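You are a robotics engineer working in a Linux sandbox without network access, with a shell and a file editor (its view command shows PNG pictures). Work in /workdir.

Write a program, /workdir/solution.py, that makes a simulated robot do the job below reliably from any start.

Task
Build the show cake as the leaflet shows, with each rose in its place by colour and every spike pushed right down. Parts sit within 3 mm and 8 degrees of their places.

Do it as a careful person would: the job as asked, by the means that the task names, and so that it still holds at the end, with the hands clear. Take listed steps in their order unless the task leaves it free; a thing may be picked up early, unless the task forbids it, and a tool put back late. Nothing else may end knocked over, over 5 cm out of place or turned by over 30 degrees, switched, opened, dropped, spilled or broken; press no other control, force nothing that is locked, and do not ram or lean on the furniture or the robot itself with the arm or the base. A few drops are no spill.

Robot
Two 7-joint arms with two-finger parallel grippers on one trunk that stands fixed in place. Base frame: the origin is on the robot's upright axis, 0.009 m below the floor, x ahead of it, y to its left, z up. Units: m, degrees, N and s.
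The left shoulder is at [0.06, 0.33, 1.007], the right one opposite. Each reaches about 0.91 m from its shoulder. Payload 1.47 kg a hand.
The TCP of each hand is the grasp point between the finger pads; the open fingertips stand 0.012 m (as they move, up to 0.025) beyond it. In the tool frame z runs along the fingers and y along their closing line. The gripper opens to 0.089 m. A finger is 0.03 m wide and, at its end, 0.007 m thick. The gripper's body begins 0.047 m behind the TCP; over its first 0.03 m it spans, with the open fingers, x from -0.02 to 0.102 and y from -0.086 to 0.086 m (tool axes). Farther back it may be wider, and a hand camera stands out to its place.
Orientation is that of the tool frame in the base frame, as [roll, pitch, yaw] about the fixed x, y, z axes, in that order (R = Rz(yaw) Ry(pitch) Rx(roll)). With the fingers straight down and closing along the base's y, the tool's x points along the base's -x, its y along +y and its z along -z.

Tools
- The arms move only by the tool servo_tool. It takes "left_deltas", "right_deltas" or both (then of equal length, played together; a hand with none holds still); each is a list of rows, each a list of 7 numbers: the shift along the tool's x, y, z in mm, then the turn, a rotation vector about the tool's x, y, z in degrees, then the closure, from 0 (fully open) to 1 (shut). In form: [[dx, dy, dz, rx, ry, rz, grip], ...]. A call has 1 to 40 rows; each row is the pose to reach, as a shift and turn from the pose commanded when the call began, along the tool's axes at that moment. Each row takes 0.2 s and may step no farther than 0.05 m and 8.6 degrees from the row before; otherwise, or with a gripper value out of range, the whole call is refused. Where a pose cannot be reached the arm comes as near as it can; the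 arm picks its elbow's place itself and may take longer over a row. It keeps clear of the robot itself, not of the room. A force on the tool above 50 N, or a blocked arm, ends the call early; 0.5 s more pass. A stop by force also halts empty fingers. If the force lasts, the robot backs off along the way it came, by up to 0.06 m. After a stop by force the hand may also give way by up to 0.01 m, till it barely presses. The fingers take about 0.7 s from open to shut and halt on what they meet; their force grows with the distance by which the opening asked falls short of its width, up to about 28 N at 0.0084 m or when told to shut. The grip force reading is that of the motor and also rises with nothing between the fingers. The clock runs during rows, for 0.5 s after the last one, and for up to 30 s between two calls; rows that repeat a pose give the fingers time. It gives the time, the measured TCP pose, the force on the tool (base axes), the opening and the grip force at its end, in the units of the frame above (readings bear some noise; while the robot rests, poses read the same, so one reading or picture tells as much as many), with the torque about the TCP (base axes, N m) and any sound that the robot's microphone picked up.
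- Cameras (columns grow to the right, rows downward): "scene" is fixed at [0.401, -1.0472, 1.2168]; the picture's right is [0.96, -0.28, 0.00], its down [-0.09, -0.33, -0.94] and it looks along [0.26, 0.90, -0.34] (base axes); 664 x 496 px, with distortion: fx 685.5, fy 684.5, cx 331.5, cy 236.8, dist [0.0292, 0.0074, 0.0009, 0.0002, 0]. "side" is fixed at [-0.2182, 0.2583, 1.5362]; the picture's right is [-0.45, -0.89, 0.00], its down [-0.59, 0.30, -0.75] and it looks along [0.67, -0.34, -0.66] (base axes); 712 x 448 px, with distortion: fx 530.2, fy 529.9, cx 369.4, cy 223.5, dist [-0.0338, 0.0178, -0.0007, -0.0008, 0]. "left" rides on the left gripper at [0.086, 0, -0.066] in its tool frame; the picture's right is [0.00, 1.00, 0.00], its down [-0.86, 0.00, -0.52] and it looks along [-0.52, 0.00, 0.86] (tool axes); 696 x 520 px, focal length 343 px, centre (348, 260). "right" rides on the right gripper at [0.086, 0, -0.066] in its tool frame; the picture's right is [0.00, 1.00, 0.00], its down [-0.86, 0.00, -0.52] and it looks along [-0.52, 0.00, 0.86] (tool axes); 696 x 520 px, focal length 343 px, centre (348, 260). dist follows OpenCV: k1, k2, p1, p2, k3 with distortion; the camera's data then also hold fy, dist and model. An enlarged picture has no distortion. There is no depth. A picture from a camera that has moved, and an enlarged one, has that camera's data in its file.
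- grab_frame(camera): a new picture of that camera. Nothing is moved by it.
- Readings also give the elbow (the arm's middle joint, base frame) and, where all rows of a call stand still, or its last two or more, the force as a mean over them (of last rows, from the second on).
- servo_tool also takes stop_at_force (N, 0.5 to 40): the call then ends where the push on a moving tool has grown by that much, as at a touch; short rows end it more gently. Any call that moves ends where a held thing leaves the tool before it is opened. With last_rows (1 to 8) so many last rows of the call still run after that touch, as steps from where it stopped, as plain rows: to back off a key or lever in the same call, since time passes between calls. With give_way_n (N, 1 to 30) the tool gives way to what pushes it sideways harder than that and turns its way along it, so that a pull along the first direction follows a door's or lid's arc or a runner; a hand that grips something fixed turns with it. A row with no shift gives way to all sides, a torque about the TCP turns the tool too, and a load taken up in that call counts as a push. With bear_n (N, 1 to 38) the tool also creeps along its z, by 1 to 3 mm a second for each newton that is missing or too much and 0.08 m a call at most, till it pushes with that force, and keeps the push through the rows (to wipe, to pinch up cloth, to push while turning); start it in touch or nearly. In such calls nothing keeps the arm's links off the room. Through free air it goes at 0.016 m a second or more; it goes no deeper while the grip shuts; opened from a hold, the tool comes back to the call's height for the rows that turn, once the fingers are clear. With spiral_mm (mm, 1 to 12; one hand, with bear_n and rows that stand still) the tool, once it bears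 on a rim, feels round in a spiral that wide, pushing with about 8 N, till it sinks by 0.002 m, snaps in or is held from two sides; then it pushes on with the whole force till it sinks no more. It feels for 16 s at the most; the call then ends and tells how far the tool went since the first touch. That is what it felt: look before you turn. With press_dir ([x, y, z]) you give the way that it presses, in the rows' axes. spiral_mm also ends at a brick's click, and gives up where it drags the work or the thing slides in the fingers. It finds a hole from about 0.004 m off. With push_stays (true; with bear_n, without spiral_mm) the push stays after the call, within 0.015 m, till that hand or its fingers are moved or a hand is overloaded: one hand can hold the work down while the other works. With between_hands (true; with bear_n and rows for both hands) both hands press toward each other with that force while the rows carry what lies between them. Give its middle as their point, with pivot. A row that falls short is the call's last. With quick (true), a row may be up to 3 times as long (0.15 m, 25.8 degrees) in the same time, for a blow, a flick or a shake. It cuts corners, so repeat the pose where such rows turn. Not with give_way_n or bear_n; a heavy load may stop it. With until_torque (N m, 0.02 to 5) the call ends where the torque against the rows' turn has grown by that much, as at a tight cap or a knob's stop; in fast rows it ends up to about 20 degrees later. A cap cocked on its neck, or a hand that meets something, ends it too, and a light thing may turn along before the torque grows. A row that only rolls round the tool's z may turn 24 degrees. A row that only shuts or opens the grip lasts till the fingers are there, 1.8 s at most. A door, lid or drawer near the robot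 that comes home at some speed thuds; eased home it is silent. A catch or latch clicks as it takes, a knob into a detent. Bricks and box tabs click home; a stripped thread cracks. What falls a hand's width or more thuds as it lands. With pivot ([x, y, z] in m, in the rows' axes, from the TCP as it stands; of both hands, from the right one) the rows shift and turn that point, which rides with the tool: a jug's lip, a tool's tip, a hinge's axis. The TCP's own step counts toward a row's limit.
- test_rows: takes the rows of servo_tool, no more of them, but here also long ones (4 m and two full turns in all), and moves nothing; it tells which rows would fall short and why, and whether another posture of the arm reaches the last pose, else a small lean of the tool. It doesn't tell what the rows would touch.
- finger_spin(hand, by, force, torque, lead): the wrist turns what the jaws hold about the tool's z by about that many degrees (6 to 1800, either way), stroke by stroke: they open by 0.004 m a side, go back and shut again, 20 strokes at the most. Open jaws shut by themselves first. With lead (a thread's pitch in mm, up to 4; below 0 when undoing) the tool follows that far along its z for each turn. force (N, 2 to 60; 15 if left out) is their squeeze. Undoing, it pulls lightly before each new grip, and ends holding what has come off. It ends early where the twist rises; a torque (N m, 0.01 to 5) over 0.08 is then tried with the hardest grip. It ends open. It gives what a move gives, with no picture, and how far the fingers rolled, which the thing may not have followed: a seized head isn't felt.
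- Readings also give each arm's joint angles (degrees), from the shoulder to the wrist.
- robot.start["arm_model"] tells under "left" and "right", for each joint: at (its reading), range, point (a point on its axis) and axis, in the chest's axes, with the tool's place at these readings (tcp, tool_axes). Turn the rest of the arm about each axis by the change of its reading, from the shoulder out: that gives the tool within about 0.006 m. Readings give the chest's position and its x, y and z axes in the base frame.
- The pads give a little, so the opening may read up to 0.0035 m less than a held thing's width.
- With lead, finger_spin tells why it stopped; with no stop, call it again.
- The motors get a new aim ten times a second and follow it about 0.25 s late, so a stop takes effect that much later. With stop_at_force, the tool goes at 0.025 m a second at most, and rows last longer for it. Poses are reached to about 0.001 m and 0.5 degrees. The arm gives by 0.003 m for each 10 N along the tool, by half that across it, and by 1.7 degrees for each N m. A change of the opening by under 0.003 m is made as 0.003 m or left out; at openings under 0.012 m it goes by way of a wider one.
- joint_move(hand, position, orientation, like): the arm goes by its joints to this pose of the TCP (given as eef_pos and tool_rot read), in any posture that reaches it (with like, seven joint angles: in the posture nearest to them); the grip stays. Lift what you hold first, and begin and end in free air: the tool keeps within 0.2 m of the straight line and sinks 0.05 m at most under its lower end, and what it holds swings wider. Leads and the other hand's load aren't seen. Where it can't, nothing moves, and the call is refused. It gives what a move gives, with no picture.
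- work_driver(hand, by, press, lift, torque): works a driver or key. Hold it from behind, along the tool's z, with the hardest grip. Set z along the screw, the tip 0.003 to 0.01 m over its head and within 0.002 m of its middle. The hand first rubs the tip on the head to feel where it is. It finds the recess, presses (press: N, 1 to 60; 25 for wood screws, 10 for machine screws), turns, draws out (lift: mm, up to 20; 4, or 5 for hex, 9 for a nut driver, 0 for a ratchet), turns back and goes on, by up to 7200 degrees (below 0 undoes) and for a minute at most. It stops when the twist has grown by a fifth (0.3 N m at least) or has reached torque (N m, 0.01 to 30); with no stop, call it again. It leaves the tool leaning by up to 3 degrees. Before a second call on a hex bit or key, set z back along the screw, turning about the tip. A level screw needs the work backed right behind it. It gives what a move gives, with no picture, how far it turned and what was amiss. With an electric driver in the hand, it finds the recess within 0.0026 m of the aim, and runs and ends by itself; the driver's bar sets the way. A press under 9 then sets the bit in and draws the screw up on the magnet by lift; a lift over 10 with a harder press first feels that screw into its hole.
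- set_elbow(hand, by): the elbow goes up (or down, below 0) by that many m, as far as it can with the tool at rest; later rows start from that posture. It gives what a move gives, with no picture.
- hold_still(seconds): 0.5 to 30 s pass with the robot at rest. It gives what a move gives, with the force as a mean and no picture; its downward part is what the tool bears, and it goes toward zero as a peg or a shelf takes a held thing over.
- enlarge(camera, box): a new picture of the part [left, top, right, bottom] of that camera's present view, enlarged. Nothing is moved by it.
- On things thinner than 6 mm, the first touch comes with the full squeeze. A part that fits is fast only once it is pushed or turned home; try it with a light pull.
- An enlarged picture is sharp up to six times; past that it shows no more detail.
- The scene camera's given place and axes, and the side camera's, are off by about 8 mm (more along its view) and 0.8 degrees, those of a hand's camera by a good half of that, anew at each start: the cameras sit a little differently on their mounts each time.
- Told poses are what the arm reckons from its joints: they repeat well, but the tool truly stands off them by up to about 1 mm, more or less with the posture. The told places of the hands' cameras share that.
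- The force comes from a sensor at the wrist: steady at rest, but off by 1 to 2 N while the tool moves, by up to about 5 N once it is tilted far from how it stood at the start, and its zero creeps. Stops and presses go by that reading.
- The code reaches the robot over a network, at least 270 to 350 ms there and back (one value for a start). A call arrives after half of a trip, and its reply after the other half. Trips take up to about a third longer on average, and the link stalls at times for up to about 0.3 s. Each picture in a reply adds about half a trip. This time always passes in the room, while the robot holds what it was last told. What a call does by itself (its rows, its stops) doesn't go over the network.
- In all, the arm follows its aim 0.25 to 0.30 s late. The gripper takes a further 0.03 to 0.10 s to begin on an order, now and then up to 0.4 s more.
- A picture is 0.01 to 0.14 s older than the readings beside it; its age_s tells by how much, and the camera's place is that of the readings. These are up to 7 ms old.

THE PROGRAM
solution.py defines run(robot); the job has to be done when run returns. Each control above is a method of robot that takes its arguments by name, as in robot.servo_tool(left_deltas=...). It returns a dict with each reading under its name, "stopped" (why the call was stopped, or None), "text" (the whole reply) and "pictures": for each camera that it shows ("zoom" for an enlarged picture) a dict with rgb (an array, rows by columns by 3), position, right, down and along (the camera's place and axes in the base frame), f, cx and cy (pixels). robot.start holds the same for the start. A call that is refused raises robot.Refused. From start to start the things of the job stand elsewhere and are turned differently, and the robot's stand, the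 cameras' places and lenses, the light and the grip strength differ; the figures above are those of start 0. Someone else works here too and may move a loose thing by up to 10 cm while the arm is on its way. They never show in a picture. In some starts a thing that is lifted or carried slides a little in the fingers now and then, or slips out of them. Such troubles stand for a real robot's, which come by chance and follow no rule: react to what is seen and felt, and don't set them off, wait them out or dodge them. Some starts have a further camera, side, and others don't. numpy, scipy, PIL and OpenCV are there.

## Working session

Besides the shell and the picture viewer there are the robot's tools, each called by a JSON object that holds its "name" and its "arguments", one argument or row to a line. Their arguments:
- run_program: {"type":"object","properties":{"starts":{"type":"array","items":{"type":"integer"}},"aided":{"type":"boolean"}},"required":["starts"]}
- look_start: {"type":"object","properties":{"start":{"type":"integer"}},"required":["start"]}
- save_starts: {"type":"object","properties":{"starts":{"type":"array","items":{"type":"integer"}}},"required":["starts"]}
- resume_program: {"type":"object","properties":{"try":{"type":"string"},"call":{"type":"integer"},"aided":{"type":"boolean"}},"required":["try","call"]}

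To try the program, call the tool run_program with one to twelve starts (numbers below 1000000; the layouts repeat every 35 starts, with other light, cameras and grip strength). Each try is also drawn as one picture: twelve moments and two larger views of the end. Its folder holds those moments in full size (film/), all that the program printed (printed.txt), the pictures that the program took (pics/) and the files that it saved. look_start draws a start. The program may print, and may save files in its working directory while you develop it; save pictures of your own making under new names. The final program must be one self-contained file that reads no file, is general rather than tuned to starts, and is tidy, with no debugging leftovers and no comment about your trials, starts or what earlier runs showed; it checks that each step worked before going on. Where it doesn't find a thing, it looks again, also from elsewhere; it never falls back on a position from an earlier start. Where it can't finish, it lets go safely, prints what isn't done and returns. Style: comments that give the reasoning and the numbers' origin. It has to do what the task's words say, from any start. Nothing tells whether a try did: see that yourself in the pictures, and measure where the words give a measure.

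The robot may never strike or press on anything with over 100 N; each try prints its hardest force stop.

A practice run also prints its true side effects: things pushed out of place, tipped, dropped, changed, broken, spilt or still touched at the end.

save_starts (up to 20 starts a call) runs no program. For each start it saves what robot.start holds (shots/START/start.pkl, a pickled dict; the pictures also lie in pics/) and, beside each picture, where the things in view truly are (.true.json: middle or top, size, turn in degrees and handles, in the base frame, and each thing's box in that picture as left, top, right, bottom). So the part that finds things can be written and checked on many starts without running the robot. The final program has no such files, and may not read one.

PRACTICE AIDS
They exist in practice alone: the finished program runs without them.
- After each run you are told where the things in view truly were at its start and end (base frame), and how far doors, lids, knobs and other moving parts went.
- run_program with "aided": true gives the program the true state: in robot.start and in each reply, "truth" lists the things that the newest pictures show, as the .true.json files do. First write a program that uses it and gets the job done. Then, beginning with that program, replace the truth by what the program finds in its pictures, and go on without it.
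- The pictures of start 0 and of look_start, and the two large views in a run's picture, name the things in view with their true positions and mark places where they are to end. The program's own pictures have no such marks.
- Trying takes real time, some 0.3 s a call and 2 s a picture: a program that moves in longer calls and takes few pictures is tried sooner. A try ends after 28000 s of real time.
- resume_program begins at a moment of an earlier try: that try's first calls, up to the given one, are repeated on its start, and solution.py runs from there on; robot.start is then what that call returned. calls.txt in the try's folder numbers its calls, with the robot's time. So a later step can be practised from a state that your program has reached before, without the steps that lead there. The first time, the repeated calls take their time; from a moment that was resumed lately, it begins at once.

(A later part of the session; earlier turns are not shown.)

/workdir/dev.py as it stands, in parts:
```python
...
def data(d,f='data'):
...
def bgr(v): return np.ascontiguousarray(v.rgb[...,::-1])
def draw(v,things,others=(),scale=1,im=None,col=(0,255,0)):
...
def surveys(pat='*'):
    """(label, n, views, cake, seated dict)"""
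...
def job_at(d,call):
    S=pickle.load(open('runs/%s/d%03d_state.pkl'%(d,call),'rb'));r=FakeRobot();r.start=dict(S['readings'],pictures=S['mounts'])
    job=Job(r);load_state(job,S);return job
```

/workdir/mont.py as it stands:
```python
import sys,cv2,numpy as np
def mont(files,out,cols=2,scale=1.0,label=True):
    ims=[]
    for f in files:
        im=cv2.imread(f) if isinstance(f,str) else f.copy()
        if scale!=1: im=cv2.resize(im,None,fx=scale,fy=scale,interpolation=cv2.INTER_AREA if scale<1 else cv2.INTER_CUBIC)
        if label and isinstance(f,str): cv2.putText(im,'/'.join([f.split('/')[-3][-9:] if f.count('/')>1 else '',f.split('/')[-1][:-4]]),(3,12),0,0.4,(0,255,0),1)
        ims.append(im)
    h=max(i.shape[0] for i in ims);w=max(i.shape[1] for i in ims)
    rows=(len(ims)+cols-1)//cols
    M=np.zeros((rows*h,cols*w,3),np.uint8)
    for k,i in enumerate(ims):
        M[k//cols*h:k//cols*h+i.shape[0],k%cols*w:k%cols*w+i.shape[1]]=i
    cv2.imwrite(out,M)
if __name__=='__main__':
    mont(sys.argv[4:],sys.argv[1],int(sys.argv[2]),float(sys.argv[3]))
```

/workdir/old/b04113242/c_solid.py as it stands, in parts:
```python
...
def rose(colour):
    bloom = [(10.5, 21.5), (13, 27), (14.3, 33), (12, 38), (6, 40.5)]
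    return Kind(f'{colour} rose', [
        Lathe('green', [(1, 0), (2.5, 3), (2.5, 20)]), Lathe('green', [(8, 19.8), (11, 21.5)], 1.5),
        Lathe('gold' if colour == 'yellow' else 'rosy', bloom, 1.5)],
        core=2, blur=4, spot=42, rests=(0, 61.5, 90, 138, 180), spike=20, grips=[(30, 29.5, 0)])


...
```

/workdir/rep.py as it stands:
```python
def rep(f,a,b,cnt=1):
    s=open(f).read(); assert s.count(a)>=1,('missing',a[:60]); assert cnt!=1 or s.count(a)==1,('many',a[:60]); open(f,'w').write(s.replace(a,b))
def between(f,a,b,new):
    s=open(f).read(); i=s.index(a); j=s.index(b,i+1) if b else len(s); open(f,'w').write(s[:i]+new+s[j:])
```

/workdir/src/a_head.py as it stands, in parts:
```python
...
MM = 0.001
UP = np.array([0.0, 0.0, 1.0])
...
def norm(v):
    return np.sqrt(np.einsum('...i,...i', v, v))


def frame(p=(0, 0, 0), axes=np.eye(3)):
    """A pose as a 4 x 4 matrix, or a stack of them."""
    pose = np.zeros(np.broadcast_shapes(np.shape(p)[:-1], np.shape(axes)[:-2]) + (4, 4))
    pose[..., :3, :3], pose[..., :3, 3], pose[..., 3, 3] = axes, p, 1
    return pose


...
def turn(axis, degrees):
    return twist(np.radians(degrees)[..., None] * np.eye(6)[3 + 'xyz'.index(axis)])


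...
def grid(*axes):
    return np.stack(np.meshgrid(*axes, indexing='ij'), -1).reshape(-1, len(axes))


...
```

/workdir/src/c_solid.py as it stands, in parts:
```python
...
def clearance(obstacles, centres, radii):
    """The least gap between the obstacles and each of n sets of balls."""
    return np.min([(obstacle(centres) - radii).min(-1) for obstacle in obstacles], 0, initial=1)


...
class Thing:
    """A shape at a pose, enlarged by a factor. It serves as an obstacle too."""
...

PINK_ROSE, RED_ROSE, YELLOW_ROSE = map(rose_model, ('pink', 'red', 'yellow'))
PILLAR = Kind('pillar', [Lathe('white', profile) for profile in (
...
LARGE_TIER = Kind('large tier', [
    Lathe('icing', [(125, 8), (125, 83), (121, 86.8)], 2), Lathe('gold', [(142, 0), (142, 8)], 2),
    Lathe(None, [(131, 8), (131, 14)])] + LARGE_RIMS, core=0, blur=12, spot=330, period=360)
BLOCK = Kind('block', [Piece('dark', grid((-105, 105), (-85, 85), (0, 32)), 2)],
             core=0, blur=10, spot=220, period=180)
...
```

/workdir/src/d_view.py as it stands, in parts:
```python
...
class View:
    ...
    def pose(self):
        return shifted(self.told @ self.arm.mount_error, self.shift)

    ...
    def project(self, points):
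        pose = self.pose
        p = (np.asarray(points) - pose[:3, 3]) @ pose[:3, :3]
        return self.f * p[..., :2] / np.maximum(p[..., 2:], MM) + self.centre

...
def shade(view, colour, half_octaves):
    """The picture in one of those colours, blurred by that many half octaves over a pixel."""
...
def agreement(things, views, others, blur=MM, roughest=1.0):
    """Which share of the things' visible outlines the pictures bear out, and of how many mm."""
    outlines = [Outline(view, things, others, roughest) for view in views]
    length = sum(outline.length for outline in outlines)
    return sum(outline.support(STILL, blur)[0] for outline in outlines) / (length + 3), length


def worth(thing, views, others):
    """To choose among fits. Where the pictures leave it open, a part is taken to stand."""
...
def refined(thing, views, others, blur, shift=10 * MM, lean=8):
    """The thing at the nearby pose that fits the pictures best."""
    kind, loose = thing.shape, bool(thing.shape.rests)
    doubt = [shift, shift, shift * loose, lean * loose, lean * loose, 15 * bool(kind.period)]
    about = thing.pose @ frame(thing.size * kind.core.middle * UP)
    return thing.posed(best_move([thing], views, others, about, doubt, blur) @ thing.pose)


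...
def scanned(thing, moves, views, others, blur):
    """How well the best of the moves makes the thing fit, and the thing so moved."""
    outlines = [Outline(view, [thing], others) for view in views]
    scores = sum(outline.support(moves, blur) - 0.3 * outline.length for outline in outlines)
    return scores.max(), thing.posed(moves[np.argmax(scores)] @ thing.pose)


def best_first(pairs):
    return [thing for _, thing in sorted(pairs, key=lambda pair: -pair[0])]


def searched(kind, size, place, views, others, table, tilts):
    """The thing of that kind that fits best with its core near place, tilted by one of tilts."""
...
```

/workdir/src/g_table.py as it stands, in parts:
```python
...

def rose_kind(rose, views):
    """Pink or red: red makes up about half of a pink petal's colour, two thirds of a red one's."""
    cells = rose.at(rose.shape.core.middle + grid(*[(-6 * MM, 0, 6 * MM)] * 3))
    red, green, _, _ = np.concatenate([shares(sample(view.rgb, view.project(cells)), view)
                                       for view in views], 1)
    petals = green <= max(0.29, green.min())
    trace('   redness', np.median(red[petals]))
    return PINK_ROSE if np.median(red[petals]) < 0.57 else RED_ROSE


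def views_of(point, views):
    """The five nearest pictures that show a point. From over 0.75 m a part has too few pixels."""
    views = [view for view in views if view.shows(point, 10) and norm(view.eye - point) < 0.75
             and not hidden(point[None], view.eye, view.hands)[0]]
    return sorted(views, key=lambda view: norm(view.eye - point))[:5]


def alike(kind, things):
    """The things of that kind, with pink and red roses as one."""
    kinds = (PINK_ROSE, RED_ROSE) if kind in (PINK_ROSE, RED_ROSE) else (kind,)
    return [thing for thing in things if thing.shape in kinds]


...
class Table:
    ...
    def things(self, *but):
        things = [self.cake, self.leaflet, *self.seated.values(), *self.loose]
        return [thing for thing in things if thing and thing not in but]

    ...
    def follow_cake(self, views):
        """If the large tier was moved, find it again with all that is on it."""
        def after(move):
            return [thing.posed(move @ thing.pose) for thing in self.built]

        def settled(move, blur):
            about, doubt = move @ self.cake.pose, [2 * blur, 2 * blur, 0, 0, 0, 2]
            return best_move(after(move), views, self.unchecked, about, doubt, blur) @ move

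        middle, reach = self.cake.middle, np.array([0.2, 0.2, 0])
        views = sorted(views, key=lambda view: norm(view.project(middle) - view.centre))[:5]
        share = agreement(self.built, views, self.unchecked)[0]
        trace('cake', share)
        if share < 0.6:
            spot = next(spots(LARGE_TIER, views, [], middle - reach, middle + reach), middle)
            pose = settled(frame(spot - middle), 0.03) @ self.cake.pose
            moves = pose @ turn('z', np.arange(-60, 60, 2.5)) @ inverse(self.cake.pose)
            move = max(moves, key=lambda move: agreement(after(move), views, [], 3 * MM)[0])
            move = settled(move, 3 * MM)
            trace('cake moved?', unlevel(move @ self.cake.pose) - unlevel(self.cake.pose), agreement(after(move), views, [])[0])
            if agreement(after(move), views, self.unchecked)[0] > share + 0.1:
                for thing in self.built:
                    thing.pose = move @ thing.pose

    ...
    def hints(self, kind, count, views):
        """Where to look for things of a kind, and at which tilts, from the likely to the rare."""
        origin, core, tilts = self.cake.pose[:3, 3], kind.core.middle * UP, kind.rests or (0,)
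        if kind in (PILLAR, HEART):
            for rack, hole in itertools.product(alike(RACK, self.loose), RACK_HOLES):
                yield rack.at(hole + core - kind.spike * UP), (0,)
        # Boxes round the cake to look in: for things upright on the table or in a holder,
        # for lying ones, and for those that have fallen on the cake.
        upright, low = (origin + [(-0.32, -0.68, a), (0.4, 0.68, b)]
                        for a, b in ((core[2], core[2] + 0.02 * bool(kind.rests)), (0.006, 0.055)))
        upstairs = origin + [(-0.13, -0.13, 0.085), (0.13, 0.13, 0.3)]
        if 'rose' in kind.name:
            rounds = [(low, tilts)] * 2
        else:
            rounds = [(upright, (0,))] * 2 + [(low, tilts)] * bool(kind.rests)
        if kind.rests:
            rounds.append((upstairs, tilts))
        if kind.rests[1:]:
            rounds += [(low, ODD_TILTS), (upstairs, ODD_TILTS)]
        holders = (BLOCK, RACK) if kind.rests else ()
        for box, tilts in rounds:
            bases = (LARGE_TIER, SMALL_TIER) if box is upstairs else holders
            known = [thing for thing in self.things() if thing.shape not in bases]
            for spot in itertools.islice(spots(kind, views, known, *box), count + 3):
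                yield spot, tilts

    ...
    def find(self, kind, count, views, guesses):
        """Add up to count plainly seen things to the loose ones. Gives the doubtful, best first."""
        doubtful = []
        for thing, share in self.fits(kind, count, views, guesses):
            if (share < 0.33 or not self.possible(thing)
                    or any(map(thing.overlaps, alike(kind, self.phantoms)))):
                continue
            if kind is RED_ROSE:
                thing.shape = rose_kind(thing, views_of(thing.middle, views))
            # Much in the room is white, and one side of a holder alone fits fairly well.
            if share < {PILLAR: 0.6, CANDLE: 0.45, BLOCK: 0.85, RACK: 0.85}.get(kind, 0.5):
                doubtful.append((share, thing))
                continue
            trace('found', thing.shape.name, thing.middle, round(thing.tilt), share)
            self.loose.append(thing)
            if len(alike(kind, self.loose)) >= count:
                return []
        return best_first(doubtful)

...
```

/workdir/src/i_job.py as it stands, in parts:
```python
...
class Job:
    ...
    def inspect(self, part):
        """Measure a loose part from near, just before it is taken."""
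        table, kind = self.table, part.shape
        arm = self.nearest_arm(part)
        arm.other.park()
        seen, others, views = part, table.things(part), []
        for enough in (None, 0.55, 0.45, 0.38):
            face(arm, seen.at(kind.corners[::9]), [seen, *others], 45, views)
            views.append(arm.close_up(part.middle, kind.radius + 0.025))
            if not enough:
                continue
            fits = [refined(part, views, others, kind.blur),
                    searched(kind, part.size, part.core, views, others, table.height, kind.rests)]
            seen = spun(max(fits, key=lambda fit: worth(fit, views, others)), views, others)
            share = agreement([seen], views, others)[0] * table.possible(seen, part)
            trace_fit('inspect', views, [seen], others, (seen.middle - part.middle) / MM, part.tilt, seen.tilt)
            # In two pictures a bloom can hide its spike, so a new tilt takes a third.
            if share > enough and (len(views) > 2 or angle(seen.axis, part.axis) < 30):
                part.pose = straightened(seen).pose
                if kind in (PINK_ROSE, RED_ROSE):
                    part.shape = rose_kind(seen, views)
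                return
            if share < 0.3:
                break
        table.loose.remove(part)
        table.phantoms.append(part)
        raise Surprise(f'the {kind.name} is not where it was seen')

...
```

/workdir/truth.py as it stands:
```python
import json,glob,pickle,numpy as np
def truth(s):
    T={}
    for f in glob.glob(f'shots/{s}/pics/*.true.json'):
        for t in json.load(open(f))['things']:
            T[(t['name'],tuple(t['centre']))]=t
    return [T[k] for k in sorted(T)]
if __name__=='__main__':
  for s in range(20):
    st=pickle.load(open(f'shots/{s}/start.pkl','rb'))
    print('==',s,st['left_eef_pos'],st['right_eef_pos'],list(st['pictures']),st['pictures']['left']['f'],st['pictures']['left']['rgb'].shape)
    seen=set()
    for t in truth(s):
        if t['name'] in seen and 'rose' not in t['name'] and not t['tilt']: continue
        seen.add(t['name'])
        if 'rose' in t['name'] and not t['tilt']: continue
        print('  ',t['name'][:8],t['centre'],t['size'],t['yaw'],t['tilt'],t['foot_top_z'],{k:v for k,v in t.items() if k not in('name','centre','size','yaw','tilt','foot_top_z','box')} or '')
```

View /workdir/runs/037_start22/film.png

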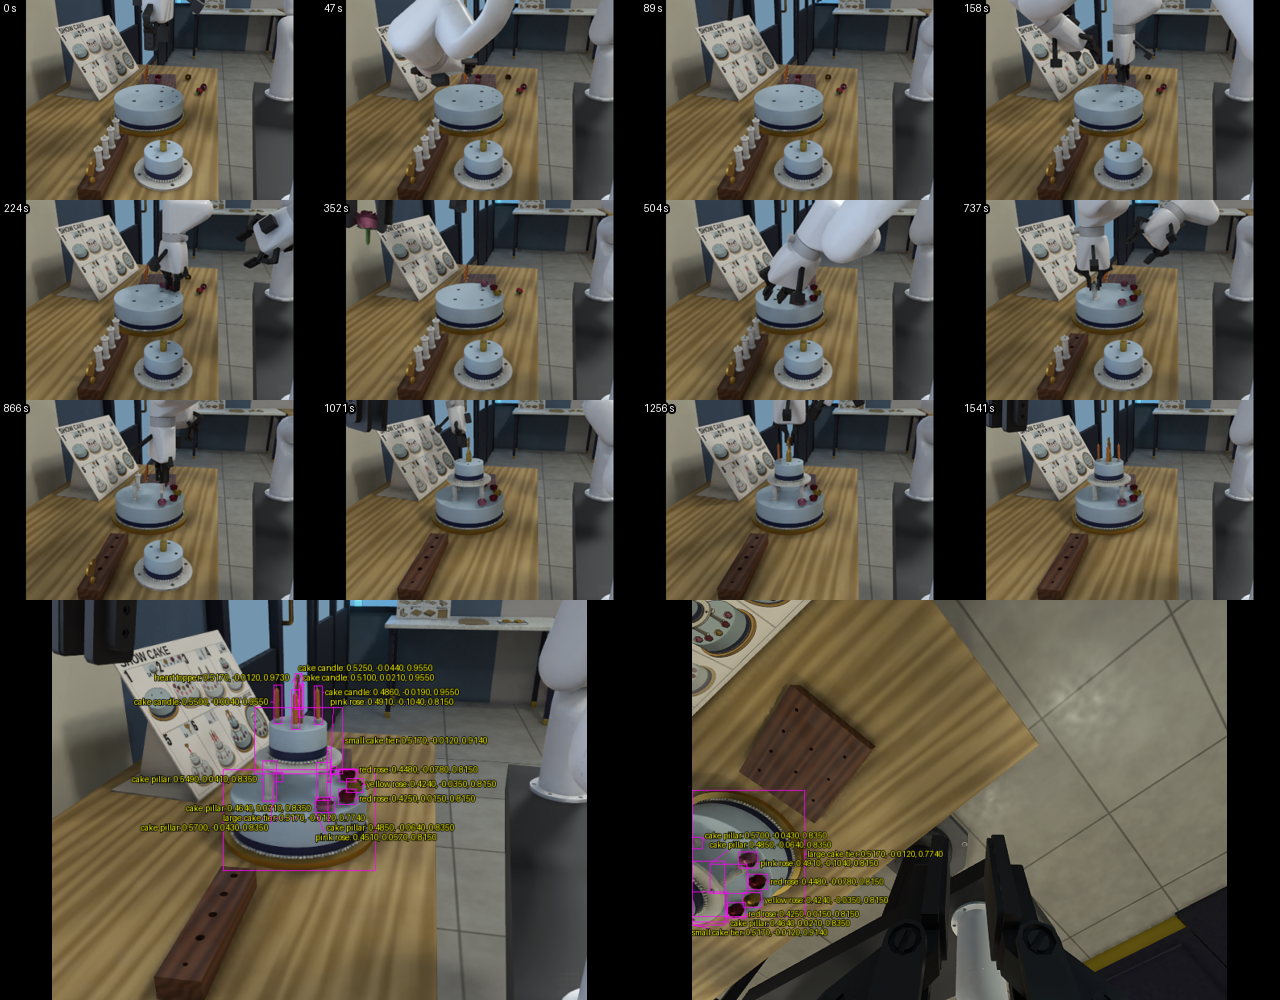

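```bash
cd /workdir && cat > t4.py <<'E'
from dev import *
import re
rows=[]
for n in range(30):
    fs=[f for f in sorted(glob.glob('runs/0[2-9]*_start*/d*_state.pkl')) if int(f.split('start')[1].split('/')[0])%35==n and 60<int(f.split('/d')[-1][:3])<100]
    if not fs: print(n,'none');continue
    f=fs[-1];job=job_at(f.split('/')[1],int(f.split('/d')[-1][:3]));T=job.table
    blk=alike(BLOCK,T.loose)[0];out=[]
    for t in truth(n):
        if 'rose' not in t['name'] or t['foot_top_z'][0]>T.height+.006: continue
        c=np.array(t['centre']);mine=[p for p in T.loose if 'rose' in p.shape.name and norm(p.middle-c)<.015]
        core=mine[0].core if mine else c
        g=[(o(core[None])[0]/MM-14.75*T.cake.size,getattr(o.shape,'name','leaf')[-5:]) for o in T.things(*mine)]
        out.append('t%d %d%s d%d'%(t['tilt'],*min(g),norm((c-blk.middle)[:2])/MM))
    print(n,f.split('/')[1],f.split('/d')[-1][:3],' | '.join(out))
E
timeout 500 python3 t4.py
```

```text
0 none
1 030_start106 098 t0 88block d187 | t0 34block d192
2 036_start142 098 t62 -16 rose d134 | t62 95andle d203
3 036_start108 098 t0 3 rose d179 | t90 10 rose d161 | t0 4block d137
4 036_start109 099 t0 34block d138 | t0 34block d139 | t90 57 rose d231 | t0 47block d175
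5 030_start110 099 t0 83block d223 | t0 56 tier d235 | t1 2block d138
6 030_start111 098 t1 4block d124 | t1 86block d213
7 036_start147 099 t0 32block d161 | t1 103block d252
8 028_start1128 079 t0 15block d114 | t62 6 rose d147 | t0 11 rose d136
9 none
10 030_start115 099 t0 41block d161 | t0 22block d176
11 023_start81 086 t62 46block d148 | t138 74 rose d233 | t1 1block d121 | t1 75block d214
12 none
13 031_start118 098 t0 0block d107
14 031_start119 099 t61 41 rose d252 | t61 84 tier d278 | t61 47 rose d232
15 023_start85 098 t61 49block d172 | t90 1 tier d246 | t138 110block d241
16 031_start121 098 t1 45 rose d180 | t1 42block d156 | t0 45 rose d238 | t0 60block d154
17 none
18 031_start123 099 t1 78 rose d241 | t0 39 rose d232 | t0 78 rose d221
19 none
20 none
21 039_start21 098 t0 1block d140 | t61 86block d235 | t62 -21 rose d275 | t0 44block d191
22 none
23 none
24 none
25 none
26 none
27 none
28 none
29 none
```

```bash
cd /workdir && sed -n '/^def agreement/,$p' src/d_view.py; python3 mont.py v/a.png 3 0.6 runs/039_start25/o169_inspect?.jpg runs/039_start25/o265_inspect?.jpg
```

```text
def agreement(things, views, others, blur=MM, roughest=1.0):
    """Which share of the things' visible outlines the pictures bear out, and of how many mm."""
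    outlines = [Outline(view, things, others, roughest) for view in views]
    length = sum(outline.length for outline in outlines)
    return sum(outline.support(STILL, blur)[0] for outline in outlines) / (length + 3), length


def worth(thing, views, others):
    """To choose among fits. Where the pictures leave it open, a part is taken to stand."""
    share, length = agreement([thing], views, others)
    if thing.tilt < 19:
        share += 0.03
    elif clearance(others, thing.pose[None, :3, 3], 0) < -3 * MM:  # no hole takes it that slanted
        share -= 0.25
    return (share - 0.3) * length


def best_move(things, views, others, about, doubt, blur, roughest=1.0):
    """The rigid move that lays the things' outlines on the pictures' edges.

    doubt tells how far they may be off: three shifts and three turns (degrees) in the
    frame about. Random tries gather round their best, in ever sharper pictures.
    """
    doubt, back = np.r_[doubt[:3], np.radians(doubt[3:])] + 1e-9, inverse(about)
    finest = max(1.4 / max(view.pixels_per_metre(about[:3, 3]) for view in views), 0.3 * MM)
    dice, x = np.random.default_rng(0), np.zeros(6)
    for blur in np.geomspace(max(blur, finest), finest, 2 + int(np.log2(max(blur / finest, 1)))):
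        move = about @ twist(x) @ back
        moved = [thing.posed(move @ thing.pose) for thing in things]
        outlines = [Outline(view, moved, others, roughest) for view in views]
        points = apply(back, np.concatenate([outline.points for outline in outlines]))
        if len(points) < 5:
            break
        squares = np.mean(points ** 2, 0)
        levers = np.r_[1, 1, 1, np.sqrt(squares.sum() - squares)]
        spread = np.diag(np.minimum(1.3 * blur / levers, doubt))
        for _ in range(5):
            tries = x + dice.normal(size=(160, len(spread))) @ spread
            moves = about @ twist(tries) @ back @ inverse(move)
            scores = sum(o.support(moves, blur) for o in outlines) - 0.5 * norm(tries / doubt) ** 2
            best = tries[np.argsort(-scores)[:20]]
            x, spread = best.mean(0), (best - x) / np.sqrt(len(best))
    return about @ twist(x) @ back


def refined(thing, views, others, blur, shift=10 * MM, lean=8):
    """The thing at the nearby pose that fits the pictures best."""
    kind, loose = thing.shape, bool(thing.shape.rests)
    doubt = [shift, shift, shift * loose, lean * loose, lean * loose, 15 * bool(kind.period)]
    about = thing.pose @ frame(thing.size * kind.core.middle * UP)
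    return thing.posed(best_move([thing], views, others, about, doubt, blur) @ thing.pose)


def spun(thing, views, others):
    """A small tier at its true yaw. Only its holes show that, too small to draw a fit from afar."""
    if thing.shape is not SMALL_TIER:
        return thing
    return max(map(thing.posed, thing.pose @ turn('z', np.arange(-44, 45, 4))),
               key=lambda tier: agreement([tier], views, others, 2 * MM, roughest=0)[0])


def spots(kind, views, known, low, high):
    """Places in a box where several pictures show a spot of the kind's colour, likeliest first."""
    pitch = 1.3 * kind.blur
    cells = grid(*[np.arange(a, b + 1e-6, k * pitch) for a, b, k in zip(low, high, (1, 1, 2))])
    votes = np.zeros((len(cells), 2))
    for view in views:
        scale = view.f / max(view.eye[2] - low[2], 0.1)
        image = shade(view, kind.core.colour, round(2 * np.log2(0.4 * kind.blur * scale)))
        free = ~view.mask([*known, *view.hands])
        if kind.core.colour in ('gold', 'copper'):
            # A strip of yellowish table must not pass: the spot has to outdo all that is round it.
            steps = np.int32(ring(0.65 * kind.spot * scale, range(0, 360, 45))[:, :2])
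            ground = np.sort([np.roll(image, step, (0, 1)) for step in steps], 0)[-2]
        else:
            width = int(1.2 * kind.spot * scale) | 1
            ground = cv2.morphologyEx(image, cv2.MORPH_OPEN, np.ones((width, width)))
        image = np.tanh(np.maximum(image - ground, 0))
        image = cv2.GaussianBlur(image, (0, 0), kind.spot * scale / 7)
        votes += sample(np.dstack([image * free, free]), view.project(cells), cv2.BORDER_CONSTANT)
    votes = votes[:, 0] / (votes[:, 1] + 1)  # a single picture can give a half at the most
    cells, votes = cells[votes > 0.3], votes[votes > 0.3]
    while len(cells):
        best = cells[np.argmax(votes)]
        yield best
        apart = norm((cells - best) * [1, 1, 0.4]) > max(0.6 * kind.spot, 0.02)
        cells, votes = cells[apart], votes[apart]


def scanned(thing, moves, views, others, blur):
    """How well the best of the moves makes the thing fit, and the thing so moved."""
    outlines = [Outline(view, [thing], others) for view in views]
    scores = sum(outline.support(moves, blur) - 0.3 * outline.length for outline in outlines)
    return scores.max(), thing.posed(moves[np.argmax(scores)] @ thing.pose)


def best_first(pairs):
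    return [thing for _, thing in sorted(pairs, key=lambda pair: -pair[0])]


def searched(kind, size, place, views, others, table, tilts):
    """The thing of that kind that fits best with its core near place, tilted by one of tilts."""
    core, step = kind.core, max(np.degrees(2 * kind.blur / kind.radius), 12)
    reach = core.half * [1, 1, bool(kind.rests)] + kind.blur
    shifts = grid(*[np.arange(-n, n + 1) for n in (reach - 1e-6) // kind.blur]) * kind.blur
    others = [thing for thing in others if thing(place[None])[0] < 0.15]
    bests = []
    for tilt in tilts:
        trials = []
        count = int(360 * np.sin(np.radians(tilt)) / step) + 1
        lies_flat = tilt in kind.rests[1:] or not kind.period
        spins = [0] if lies_flat else np.arange(0, kind.period, 45 if tilt else step)
        for azimuth, spin in itertools.product(np.arange(count) * 360 / count, spins):
            pose = frame(place) @ turn('z', azimuth) @ turn('x', tilt) @ turn('z', spin)
            thing = Thing(kind, pose @ frame(-size * core.middle * UP), size)
            if not kind.rests:
                thing.pose[2, 3] = table
            moves = frame(size * shifts @ pose[:3, :3].T)
            moves[:, 2, 3] = np.maximum(moves[:, 2, 3], table - thing.foot)
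            if tilt:  # only an upright part can have its tip in a hole
                tips = (moves @ thing.pose)[:, None, :3, 3]
                moves[:, 2, 3] -= np.minimum(clearance(others, tips, 0), 0)
            trials.append(scanned(thing, moves, views, others, kind.blur))
        bests.append(max(trials, key=lambda trial: trial[0]))
    return max((refined(thing, views, others, kind.blur) for thing in best_first(bests)[:5]),
               key=lambda thing: worth(thing, views, others))
```

View /workdir/v/a.png

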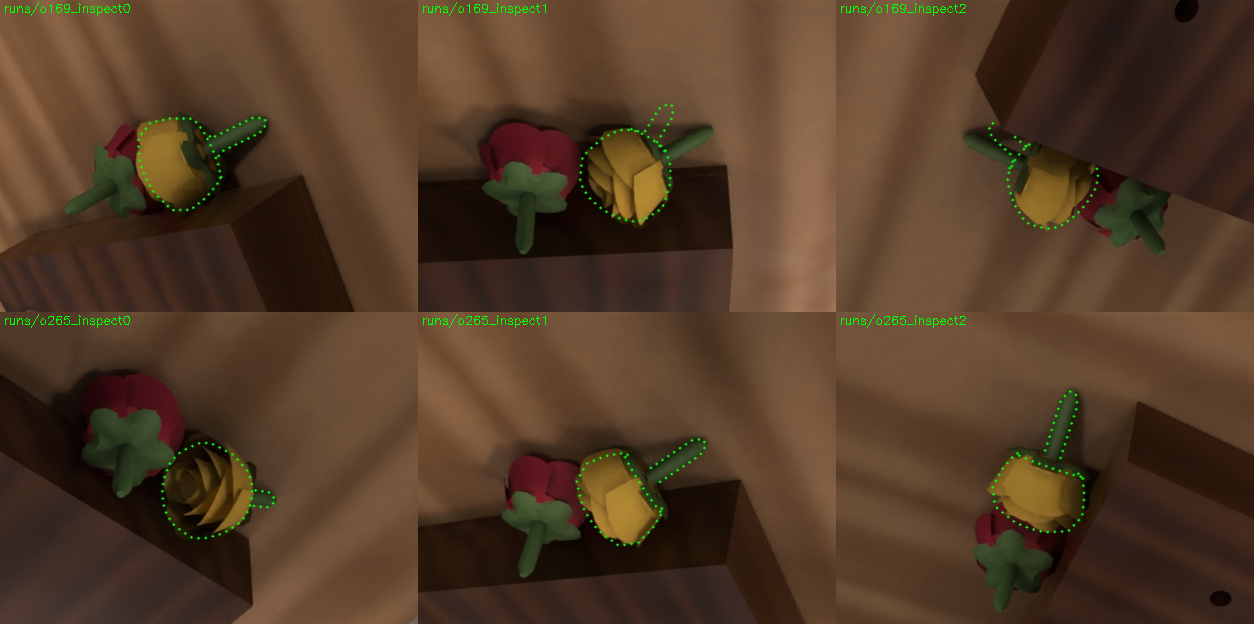

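```bash
cd /workdir && cat tf.py; grep -n "spot red\|spot pink\|found\|doubtful\|spot block" runs/039_start25/log.txt | sed -n 1,50p | cut -c1-100 | grep -v "pillar\|candle\|heart"; cat > t4.py <<'E'
from dev import *
D=data('runs/039_start25','d169_inspect');V=D['views'];p=D['things'][0];O=D['others']
print([(getattr(o.shape,'name',''),o.middle) for o in O if o.shape in(BLOCK,RED_ROSE,PINK_ROSE)])
tb=O[0].pose[2,3]
for t in p.shape.rests:
    f=searched(p.shape,p.size,p.core,V,O,tb,(t,));print(t,f.tilt,f.middle,worth(f,V,O),agreement([f],V,O),clearance(O,f.pose[None,:3,3],0),f.foot-tb)
G=data('runs/039_start25','d265_inspect')['things'][0];print(worth(G,V,O),agreement([G],V,O),clearance(O,G.pose[None,:3,3],0))
b=alike(BLOCK,O)
for i,v in enumerate(V): cv2.imwrite(f'v/b{i}.png',draw(v,b,[]))
E
python3 t4.py; python3 mont.py v/a.png 3 0.6 v/b[012].png; sed -n '1,/^def agreement/p' src/d_view.py | sed -n '/^def shares/,$p'
```

```text
from dev import *
import dev
log=[]
dev.trace=lambda *a:log.append(a)
for pat in sys.argv[1:]:
  for lab,n,V,cake,seated in surveys(pat):
    log.clear();t0=time.time();TT=true_things(n,cake.size)+holders(n,cake)
    T=Table();T.cake=cake;T.seated=seated;T.update(V,[])
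    same=lambda u,t:u.shape is t.shape and norm(u.middle-t.middle)<.014
    want=collections.Counter(p.kind for p in PLACES if p not in seated);want[BLOCK]=want[RACK]=1
    want.subtract(u.shape for u in T.loose if any(same(u,t) for t in TT))
    lo={}
    for a in log:
        if a[0]=='found': lo[a[1][:3]]=min(lo.get(a[1][:3],1),a[4])
    print(lab,'t%d'%(time.time()-t0),'leaf',[round(a[5]) for a in log if a[0]=='leaflet'],' '.join('%s%d'%(k,v*100) for k,v in lo.items()),'DOUBT',*[a[1] for a in log if a[0]=='doubtful'],'MISS',*[k.name for k in (+want)],'EXTRA',*[(u.shape.name,u.middle) for u in T.loose if not any(same(u,t) for t in TT)],flush=True)
44:found small tier [0.485 0.291 0.769] 0 0.79
53:   spot red rose [0.569 -0.239 0.756] 3 0.93 458
55:found red rose [0.569 -0.239 0.756] 3 0.93
56:   spot red rose [0.573 -0.296 0.756] 5 0.88 461
58:found pink rose [0.573 -0.296 0.756] 5 0.88
59:   spot red rose [0.769 -0.190 0.743] 1 0.86 465
61:found pink rose [0.769 -0.190 0.743] 1 0.86
62:   spot red rose [0.768 -0.193 0.742] 14 0.66 266
74:found yellow rose [0.587 -0.407 0.727] 6 0.95
223:found small tier [0.485 0.291 0.769] 1 0.83
232:   spot red rose [0.589 0.097 0.808] 21 0.88 368
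233:   spot red rose [0.587 0.098 0.807] 17 0.88 364
245:found yellow rose [0.582 -0.409 0.729] 20 0.87
283:found small tier [0.486 0.290 0.770] 1 0.85
303:found yellow rose [0.587 -0.410 0.726] 23 0.77
337:found small tier [0.486 0.291 0.768] 0 0.82
[('pink rose', array([ 0.61 , -0.065,  0.805])), ('red rose', array([ 0.57 , -0.035,  0.805])), ('pink rose', array([0.588, 0.101, 0.805])), ('block', array([ 0.627, -0.29 ,  0.737]))]
0 27.09100364411398 [ 0.583 -0.41   0.728] 114.04787153383671 (np.float64(0.6498546671989844), np.float64(325.9864230108169)) 0.015945508178686632 -0.011207315462249512
61.5 57.45727815482692 [ 0.592 -0.404  0.731] 109.3711313925371 (np.float64(0.7496931616441987), np.float64(243.21279646025062)) 0.0008272680945641264 -0.0016277683329887216
90 98.12317151684309 [ 0.594 -0.404  0.739] 98.650664696317 (np.float64(0.6336471017185028), np.float64(295.6736749343871)) -0.0006328474708001183 0.0019210044379061042
138 115.37250466532792 [ 0.597 -0.41   0.742] 83.43895865537155 (np.float64(0.5422810097896241), np.float64(344.3891815038361)) 0.017911689788706376 0.002140342314352228
180 136.29993490725013 [ 0.595 -0.41   0.746] 47.05698477021866 (np.float64(0.43245540501108776), np.float64(355.2666255203368)) 0.017520814539953147 0.003924446622603495
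186.91322434500378 (np.float64(0.8338082913722478), np.float64(350.15047043295374)) 0.01774452446821164
def shares(rgb, view):
    """The shares of red, green and blue, and the brightness. The 2 tames dark grain."""
    even = (np.asarray(rgb, np.float32) + 2) / view.arm.icing[view.lens]
    return *np.moveaxis(even / even.sum(-1, keepdims=True), -1, 0), even.mean(-1)


@functools.lru_cache(32)
def sharp_shade(view, colour):
    rgb = cv2.GaussianBlur(view.rgb.astype(np.float32), (0, 0), 0.7)
    measures = COLOURS[colour](*shares(rgb, view))
    return np.maximum(np.min(measures, 0), 0).astype(np.float32)


@functools.lru_cache(96)
def shade(view, colour, half_octaves):
    """The picture in one of those colours, blurred by that many half octaves over a pixel."""
    sharp, blur = sharp_shade(view, colour), 2 ** (half_octaves / 2)
    if blur < 5:
        return cv2.GaussianBlur(sharp, (0, 0), blur)
    for _ in range(3):  # three box filters are as good as a Gaussian one, and quicker
        sharp = cv2.blur(sharp, (2 * int(blur) + 1,) * 2)
    return sharp


def hidden(points, eye, things, margin=MM):
    covered = np.zeros(len(points), bool)
    for thing in things:
        for _, lines, exits in thing.crossed(points, eye, margin):
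            covered[lines] |= (exits > 2.5 * MM + 2 * margin) & (exits < norm(eye - points[lines]))
    return covered


def piece_outline(view, corners, scale):
    """Points at even steps round a convex piece, their outward normals, and the step in mm."""
    uv = view.project(corners)
    loop = cv2.convexHull(uv.astype(np.float32), returnPoints=False)[:, 0]
    loop = np.r_[loop, loop[0]]
    sides = np.diff(uv[loop], axis=0)
    way = np.r_[0, np.cumsum(norm(sides) + 1e-9)] / scale / MM
    count = int(np.clip(way[-1] / 2, 16, 40))
    stops = np.interp((np.arange(count) + 0.5) * way[-1] / count, way, np.arange(len(way)))
    i, t = stops.astype(int), stops[:, None] % 1
    return (corners[loop[i]] * (1 - t) + corners[loop[i + 1]] * t, unit(sides[i, ::-1] * [1, -1]),
            np.full(count, min(way[-1] / count, 4)))


class Outline:
    """Those stretches of some things' outlines that a picture should show."""

    def __init__(self, view, things, others, roughest=1.0):
        self.view, self.scale = view, view.pixels_per_metre(things[0].middle)
        pieces = [(thing, piece) for thing in things for piece in thing.shape.pieces
                  if piece.colour and piece.rough <= roughest]
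        loops = [piece_outline(view, thing.at(piece.corners), self.scale)
                 for thing, piece in pieces]
        points, normals, lengths = map(np.concatenate, zip(*loops))
        counts = [len(loop[0]) for loop in loops]
        colours = np.repeat([piece.colour for _, piece in pieces], counts)
        roughs = np.repeat([piece.rough for _, piece in pieces], counts)
        outward = normals @ view.pose[:3, :2].T
        beside, within = points + 0.8 * MM * outward, points - 2 * roughs[:, None] * outward
        seen = view.shows(points) & ~hidden(points, view.eye, [*others, *view.hands])
        for thing in things:
            # No edge shows against a piece of the same colour, nor behind any piece.
            for piece, lines, exits in thing.crossed(beside, view.eye):
                seen[lines] &= exits < np.where(colours[lines] == str(piece.colour), -9, 2.5 * MM)
            # Nor does one whose own colour is covered right next to it, as by a rose's calyx.
            for piece, lines, exits in thing.crossed(within, view.eye) if roughs.any() else ():
                seen[lines] &= (exits < 5 * MM) | (colours[lines] == str(piece.colour))
        self.points, self.length = points[seen], lengths[seen].sum()
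        self.groups = []
        for colour, rough in sorted(set(zip(colours[seen], roughs[seen]))):
            own = seen & (colours == colour) & (roughs == rough)
            self.groups.append((colour, rough, points[own], normals[own], lengths[own]))

    def support(self, moves, blur):
        """For each rigid move, along how many mm of the outline the picture has the right edge."""
        total = np.zeros(len(moves))
        to_camera = np.float32(inverse(self.view.pose) @ moves)[:, :3].transpose(1, 0, 2).copy()
        for colour, rough, points, normals, lengths in self.groups:
            reach = max(max(blur, rough) * self.scale, 1.4)
            image = shade(self.view, colour, round(2 * np.log2(0.7 * reach)))
            x, y, z = to_camera @ np.float32(np.r_[points.T, np.ones((1, len(points)))])
            u, v = x / z * self.view.f, y / z * self.view.f
            sides = np.float32([(self.view.centre + k * normals).T for k in (-reach, reach)])
            inside, outside = (cv2.remap(image, u + du, v + dv, cv2.INTER_LINEAR,
                                         borderMode=cv2.BORDER_REPLICATE) for du, dv in sides)
            total += np.tanh(inside - outside) @ np.float32(lengths)
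        return total


STILL = np.eye(4)[None]


def agreement(things, views, others, blur=MM, roughest=1.0):
```

View /workdir/v/a.png

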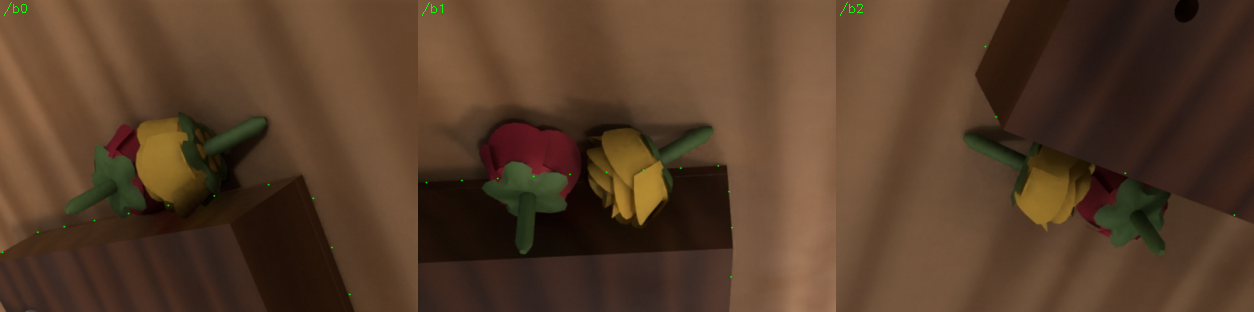

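```bash
cd /workdir && sed -n '/^COLOURS/,/^def shares/p' src/d_view.py; cat > t4.py <<'E'
from dev import *
ims=[]
for pat,c in (('039_start25',[.616,-.407,.733]),('039_start20',[.429,-.125,.738])):
    lab,n,V,cake,seated=next(surveys(pat));c=np.array(c)
    row=[];row2=[]
    for v in views_of(c,V):
        u=v.project(c).astype(int);cut=lambda im:cv2.resize(cv2.getRectSubPix(im,(80,80),tuple(map(float,u))),None,fx=3,fy=3)
        row.append(cut(bgr(v)))
        row2.append(cut(np.uint8(np.clip(np.dstack([shade(v,k,0) for k in('gold','green','rosy')])*100,0,255))))
    ims+= [np.hstack(row),np.hstack(row2)]
cv2.imwrite('v/a.png',np.vstack(ims))
E
python3 t4.py
```

```text
COLOURS = {
    'rosy': lambda r, g, b, bright: [(0.482 - g - 0.4 * np.minimum(r, 0.55)) / 0.021,
                                     (r - 0.38) / 0.04, 0 * r + 2.5],
    'gold': lambda r, g, b, bright: [np.log(0.28 / b) / 0.15, (g - 0.27) / 0.015],
    'copper': lambda r, g, b, bright: [np.log(g / b) / 0.13 - 1, np.log(r / g) / 0.07 + 0.5,
                                       (g - 0.28) / 0.004],
    'orange': lambda r, g, b, bright: [(r - 0.47) / 0.04, (0.37 - g) / 0.03, (g - 0.22) / 0.03],
    'green': lambda r, g, b, bright: [(g - 0.35) / 0.04, (g - r + 0.09) / 0.07],
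    'icing': lambda r, g, b, bright: [(b - r + 0.1) / 0.04, 0 * r + 2],
    'white': lambda r, g, b, bright: [(0.065 - np.hypot(r - 0.375, b - 0.285)) / 0.022,
                                      (bright - 0.2) / 0.12],
    'rim': lambda r, g, b, bright: [-np.log(2 * b * bright + 0.02) / 0.3, 0 * r + 6],
    'dark': lambda r, g, b, bright: [np.log(0.22 / (g * bright)) / 0.18, (r - g - 0.03) / 0.01],
}


def shares(rgb, view):
```

View /workdir/v/a.png

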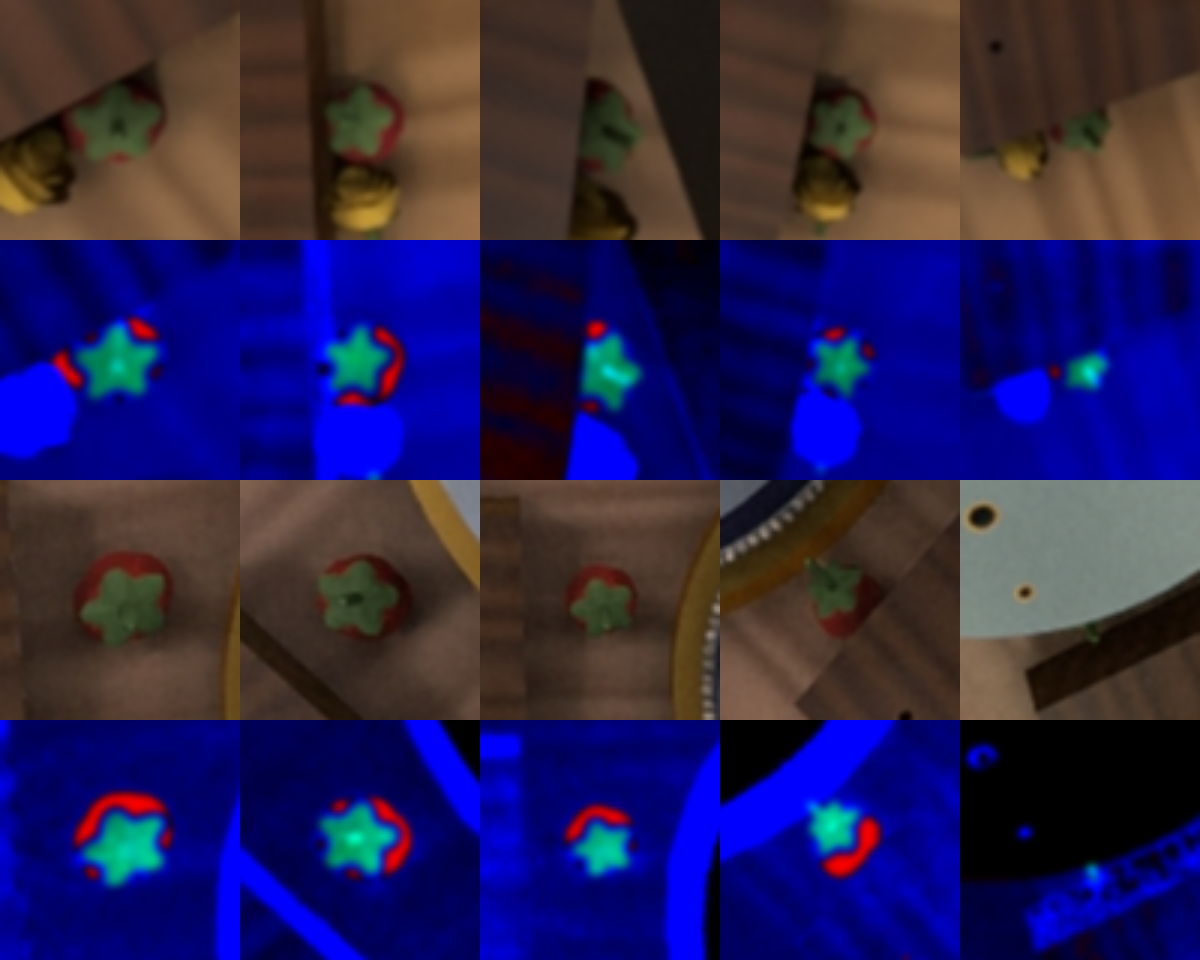

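```bash
cd /workdir && timeout 550 python3 tf.py '036*' '039*2[129]' > o1.txt 2>&1 &
cd /workdir && sleep 5 && cat > e1.py <<'E'
from rep import *
f='src/d_view.py'
rep(f,'''def spots(kind, views, known, low, high):
    """Places in a box where several pictures show a spot of the kind's colour, likeliest first."""''',
'''def spots(kind, colour, views, known, low, high):
    """Places in a box where several pictures show a spot of that colour, likeliest first."""''')
rep(f,"shade(view, kind.core.colour, round(2 * np.log2(0.4","shade(view, colour, round(2 * np.log2(0.4")
rep(f,"if kind.core.colour in ('gold', 'copper'):","if colour in ('gold', 'copper'):")
between(f,"def searched(",None,'''def searched(kind, size, place, views, others, table, tilts):
    """The thing of that kind that fits best with its core near place, tilted by one of tilts."""
    others = [thing for thing in others if thing(place[None])[0] < 0.15]

    def trials(tilt, place, reach, blur):
        step = max(np.degrees(2 * blur / kind.radius), 12)
        shifts = grid(*[np.arange(-n, n + 1) for n in (reach - 1e-6) // blur + 1]) * blur
        count = int(360 * np.sin(np.radians(tilt)) / step) + 1
        lies_flat = tilt in kind.rests[1:] or not kind.period
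        spins = [0] if lies_flat else np.arange(0, kind.period, 45 if tilt else step)
        for azimuth, spin in itertools.product(np.arange(count) * 360 / count, spins):
            pose = frame(place) @ turn('z', azimuth) @ turn('x', tilt) @ turn('z', spin)
            thing = Thing(kind, pose @ frame(-size * kind.core.middle * UP), size)
            if not kind.rests:
                thing.pose[2, 3] = table
            moves = frame(size * shifts @ pose[:3, :3].T)
            moves[:, 2, 3] = np.maximum(moves[:, 2, 3], table - thing.foot)
            if tilt:  # only an upright part can have its tip in a hole
                tips = (moves @ thing.pose)[:, None, :3, 3]
                moves[:, 2, 3] -= np.minimum(clearance(others, tips, 0), 0)
            yield scanned(thing, moves, views, others, blur)

    def fits(place, reach, blur):
        bests = [max(trials(tilt, place, reach, blur), key=lambda pair: pair[0]) for tilt in tilts]
        things = [refined(thing, views, others, blur) for thing in best_first(bests)[:5]]
        return [(worth(thing, views, others), thing) for thing in things]

    found = fits(place, kind.core.half * [1, 1, bool(kind.rests)], kind.blur)
    if kind in ROSES:  # once the bloom is pinned down, sharper pictures show the thin spike
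        found += fits(best_first(found)[0].core, np.full(3, kind.blur), kind.blur / 2)
    return best_first(found)[0]


''')
rep('src/c_solid.py',"PINK_ROSE, RED_ROSE, YELLOW_ROSE = map(rose_model, ('pink', 'red', 'yellow'))","ROSES = PINK_ROSE, RED_ROSE, YELLOW_ROSE = tuple(map(rose_model, ('pink', 'red', 'yellow')))")
f='src/g_table.py'
rep(f,'''def rose_kind(rose, views):
    """Pink or red: red makes up about half of a pink petal's colour, two thirds of a red one's."""
''','''def rose_kind(rose, views, others):
    """A rose's colour. Red makes up about half of a pink petal's, two thirds of a red one's."""
    yellow, rosy = (agreement([Thing(kind, rose.pose, rose.size)], views, others, 2 * MM)[0]
                    for kind in (YELLOW_ROSE, RED_ROSE))
    if yellow > rosy:
        return YELLOW_ROSE
''')
rep(f,"spot = next(spots(LARGE_TIER, views, [], middle - reach, middle + reach), middle)","box = middle - reach, middle + reach\n            spot = next(spots(LARGE_TIER, 'icing', views, [], *box), middle)")
rep(f,"""        if 'rose' in kind.name:
            rounds = [(low, tilts)] * 2
""","""        colours = [kind.core.colour]
        if kind in ROSES:
            rounds = [(low, tilts)] * 2
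            colours.append('green')  # from above, one on its head shows little but its calyx
""")
rep(f,"for box, tilts in rounds:","for (box, tilts), colour in itertools.product(rounds, colours):")
rep(f,"spots(kind, views, known, *box)","spots(kind, colour, views, known, *box)")
rep(f,"""            if kind is RED_ROSE:
                thing.shape = rose_kind(thing, views_of(thing.middle, views))""","""            if kind in ROSES:
                thing.shape = rose_kind(thing, views_of(thing.middle, views), self.things())""")
rep('src/i_job.py',"""                if kind in (PINK_ROSE, RED_ROSE):
                    part.shape = rose_kind(seen, views)""","""                if kind in ROSES:
                    part.shape = rose_kind(seen, views, others)""")
E
python3 e1.py; grep -n "spots(" src/*.py; tail -c 200 src/d_view.py | cat -A | tail -4; head -c 100 src/e_arm.py
cat > t4.py <<'E'
from dev import *
for k in ('d166','d169','d215','d262'):
    D=data('runs/039_start25',k+'_inspect');V=D['views'];p=D['things'][0];O=D['others']
    tb=O[0].pose[2,3];t0=time.time()
    f=searched(p.shape,p.size,p.core,V,O,tb,p.shape.rests);print(f.tilt,f.middle,worth(f,V,O),worth(p,V,O),time.time()-t0)
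E
python3 t4.py; timeout 500 python3 tf.py '039*2[05]' | head -24 | cut -c1-200
```

```text
src/d_view.py:244:def spots(kind, colour, views, known, low, high):
src/f_holes.py:3:def dark_spots(view, height, blueness):
src/f_holes.py:68:        dark = dark_spots(view, height, blueness)
src/g_table.py:176:            spot = next(spots(LARGE_TIER, 'icing', views, [], *box), middle)
src/g_table.py:221:            for spot in itertools.islice(spots(kind, colour, views, known, *box), count + 3):
src/g_table.py:322:    def free_spots(self, part, near):
src/h_plan.py:93:            enumerate(table.free_spots(part, shoulder)), tilts, range(-150, 181, 30), (0, 180)):
        found += fits(best_first(found)[0].core, np.full(3, kind.blur), kind.blur / 2)$
    return best_first(found)[0]$
$
$
# --------------------------------------------------------------------- arm

TOUCH = 4  # N: over th58.41914387254233 [ 0.579 -0.412  0.733] 137.712119795228 99.30163421725786 1.0447616577148438
60.362619947471885 [ 0.579 -0.411  0.732] 192.87451329270672 114.0419784634699 1.9881658554077148
55.57054690638731 [ 0.579 -0.412  0.734] 131.2135232265424 112.53151080137545 1.0373404026031494
59.49555679881958 [ 0.579 -0.412  0.733] 122.16681017113922 77.49734226350206 1.0419518947601318
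039_start20/d078 t27 leaf [69] sma73 can62 pin63 red64 pil84 hea97 yel98 DOUBT MISS EXTRA
039_start20/d229 t13 leaf [61] sma75 can68 red69 pil82 hea97 DOUBT MISS EXTRA
039_start20/d267 t13 leaf [66] sma72 can63 red62 pil64 hea95 DOUBT MISS EXTRA
039_start20/d305 t11 leaf [92] sma70 can62 red66 pil71 hea94 DOUBT MISS EXTRA
039_start20/d343 t15 leaf [65] sma66 can63 red68 pil76 hea96 DOUBT MISS EXTRA
039_start20/d384 t14 leaf [46] sma69 can66 red64 pil83 hea96 DOUBT MISS EXTRA
039_start20/d422 t11 leaf [69] sma70 can68 red69 pil82 hea97 DOUBT MISS EXTRA
039_start20/d463 t15 leaf [90] sma73 can63 red63 pil70 hea95 DOUBT MISS EXTRA
039_start20/d501 t13 leaf [] sma70 can60 red64 pil67 hea94 DOUBT MISS EXTRA
039_start20/d541 t13 leaf [52] sma66 can60 red67 pil76 hea94 DOUBT MISS EXTRA
039_start20/d579 t16 leaf [52] sma70 can68 red64 pil82 hea97 DOUBT MISS EXTRA
039_start25/d071 t27 leaf [35] sma79 can63 red56 pin85 pil86 hea96 yel94 DOUBT MISS EXTRA
039_start25/d210 t16 leaf [82] sma82 can63 red57 pil83 hea95 yel79 DOUBT MISS EXTRA
039_start25/d257 t17 leaf [95] sma84 can64 red59 pil86 hea96 yel89 DOUBT MISS EXTRA
039_start25/d299 t15 leaf [43] sma81 can59 red52 pil83 hea94 yel89 DOUBT MISS EXTRA
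039_start25/d339 t15 leaf [84] sma81 can59 pil76 hea94 yel90 DOUBT MISS red rose EXTRA
039_start25/d380 t10 leaf [42] sma80 can62 pin55 pil86 hea96 yel87 DOUBT MISS red rose EXTRA ('pink rose', array([ 0.613, -0.405,  0.739]))
039_start25/d420 t10 leaf [45] sma82 can65 red58 pil84 hea97 yel83 DOUBT MISS EXTRA
039_start25/d460 t10 leaf [68] sma84 can60 red58 pil87 hea96 yel92 DOUBT MISS EXTRA
039_start25/d500 t9 leaf [66] sma82 can62 red52 pil81 hea93 yel93 DOUBT MISS EXTRA
039_start25/d540 t10 leaf [39] sma80 can63 pil77 hea96 yel78 DOUBT MISS red rose EXTRA
039_start25/d581 t10 leaf [32] sma79 can61 red55 pil84 hea96 yel76 DOUBT MISS EXTRA
```

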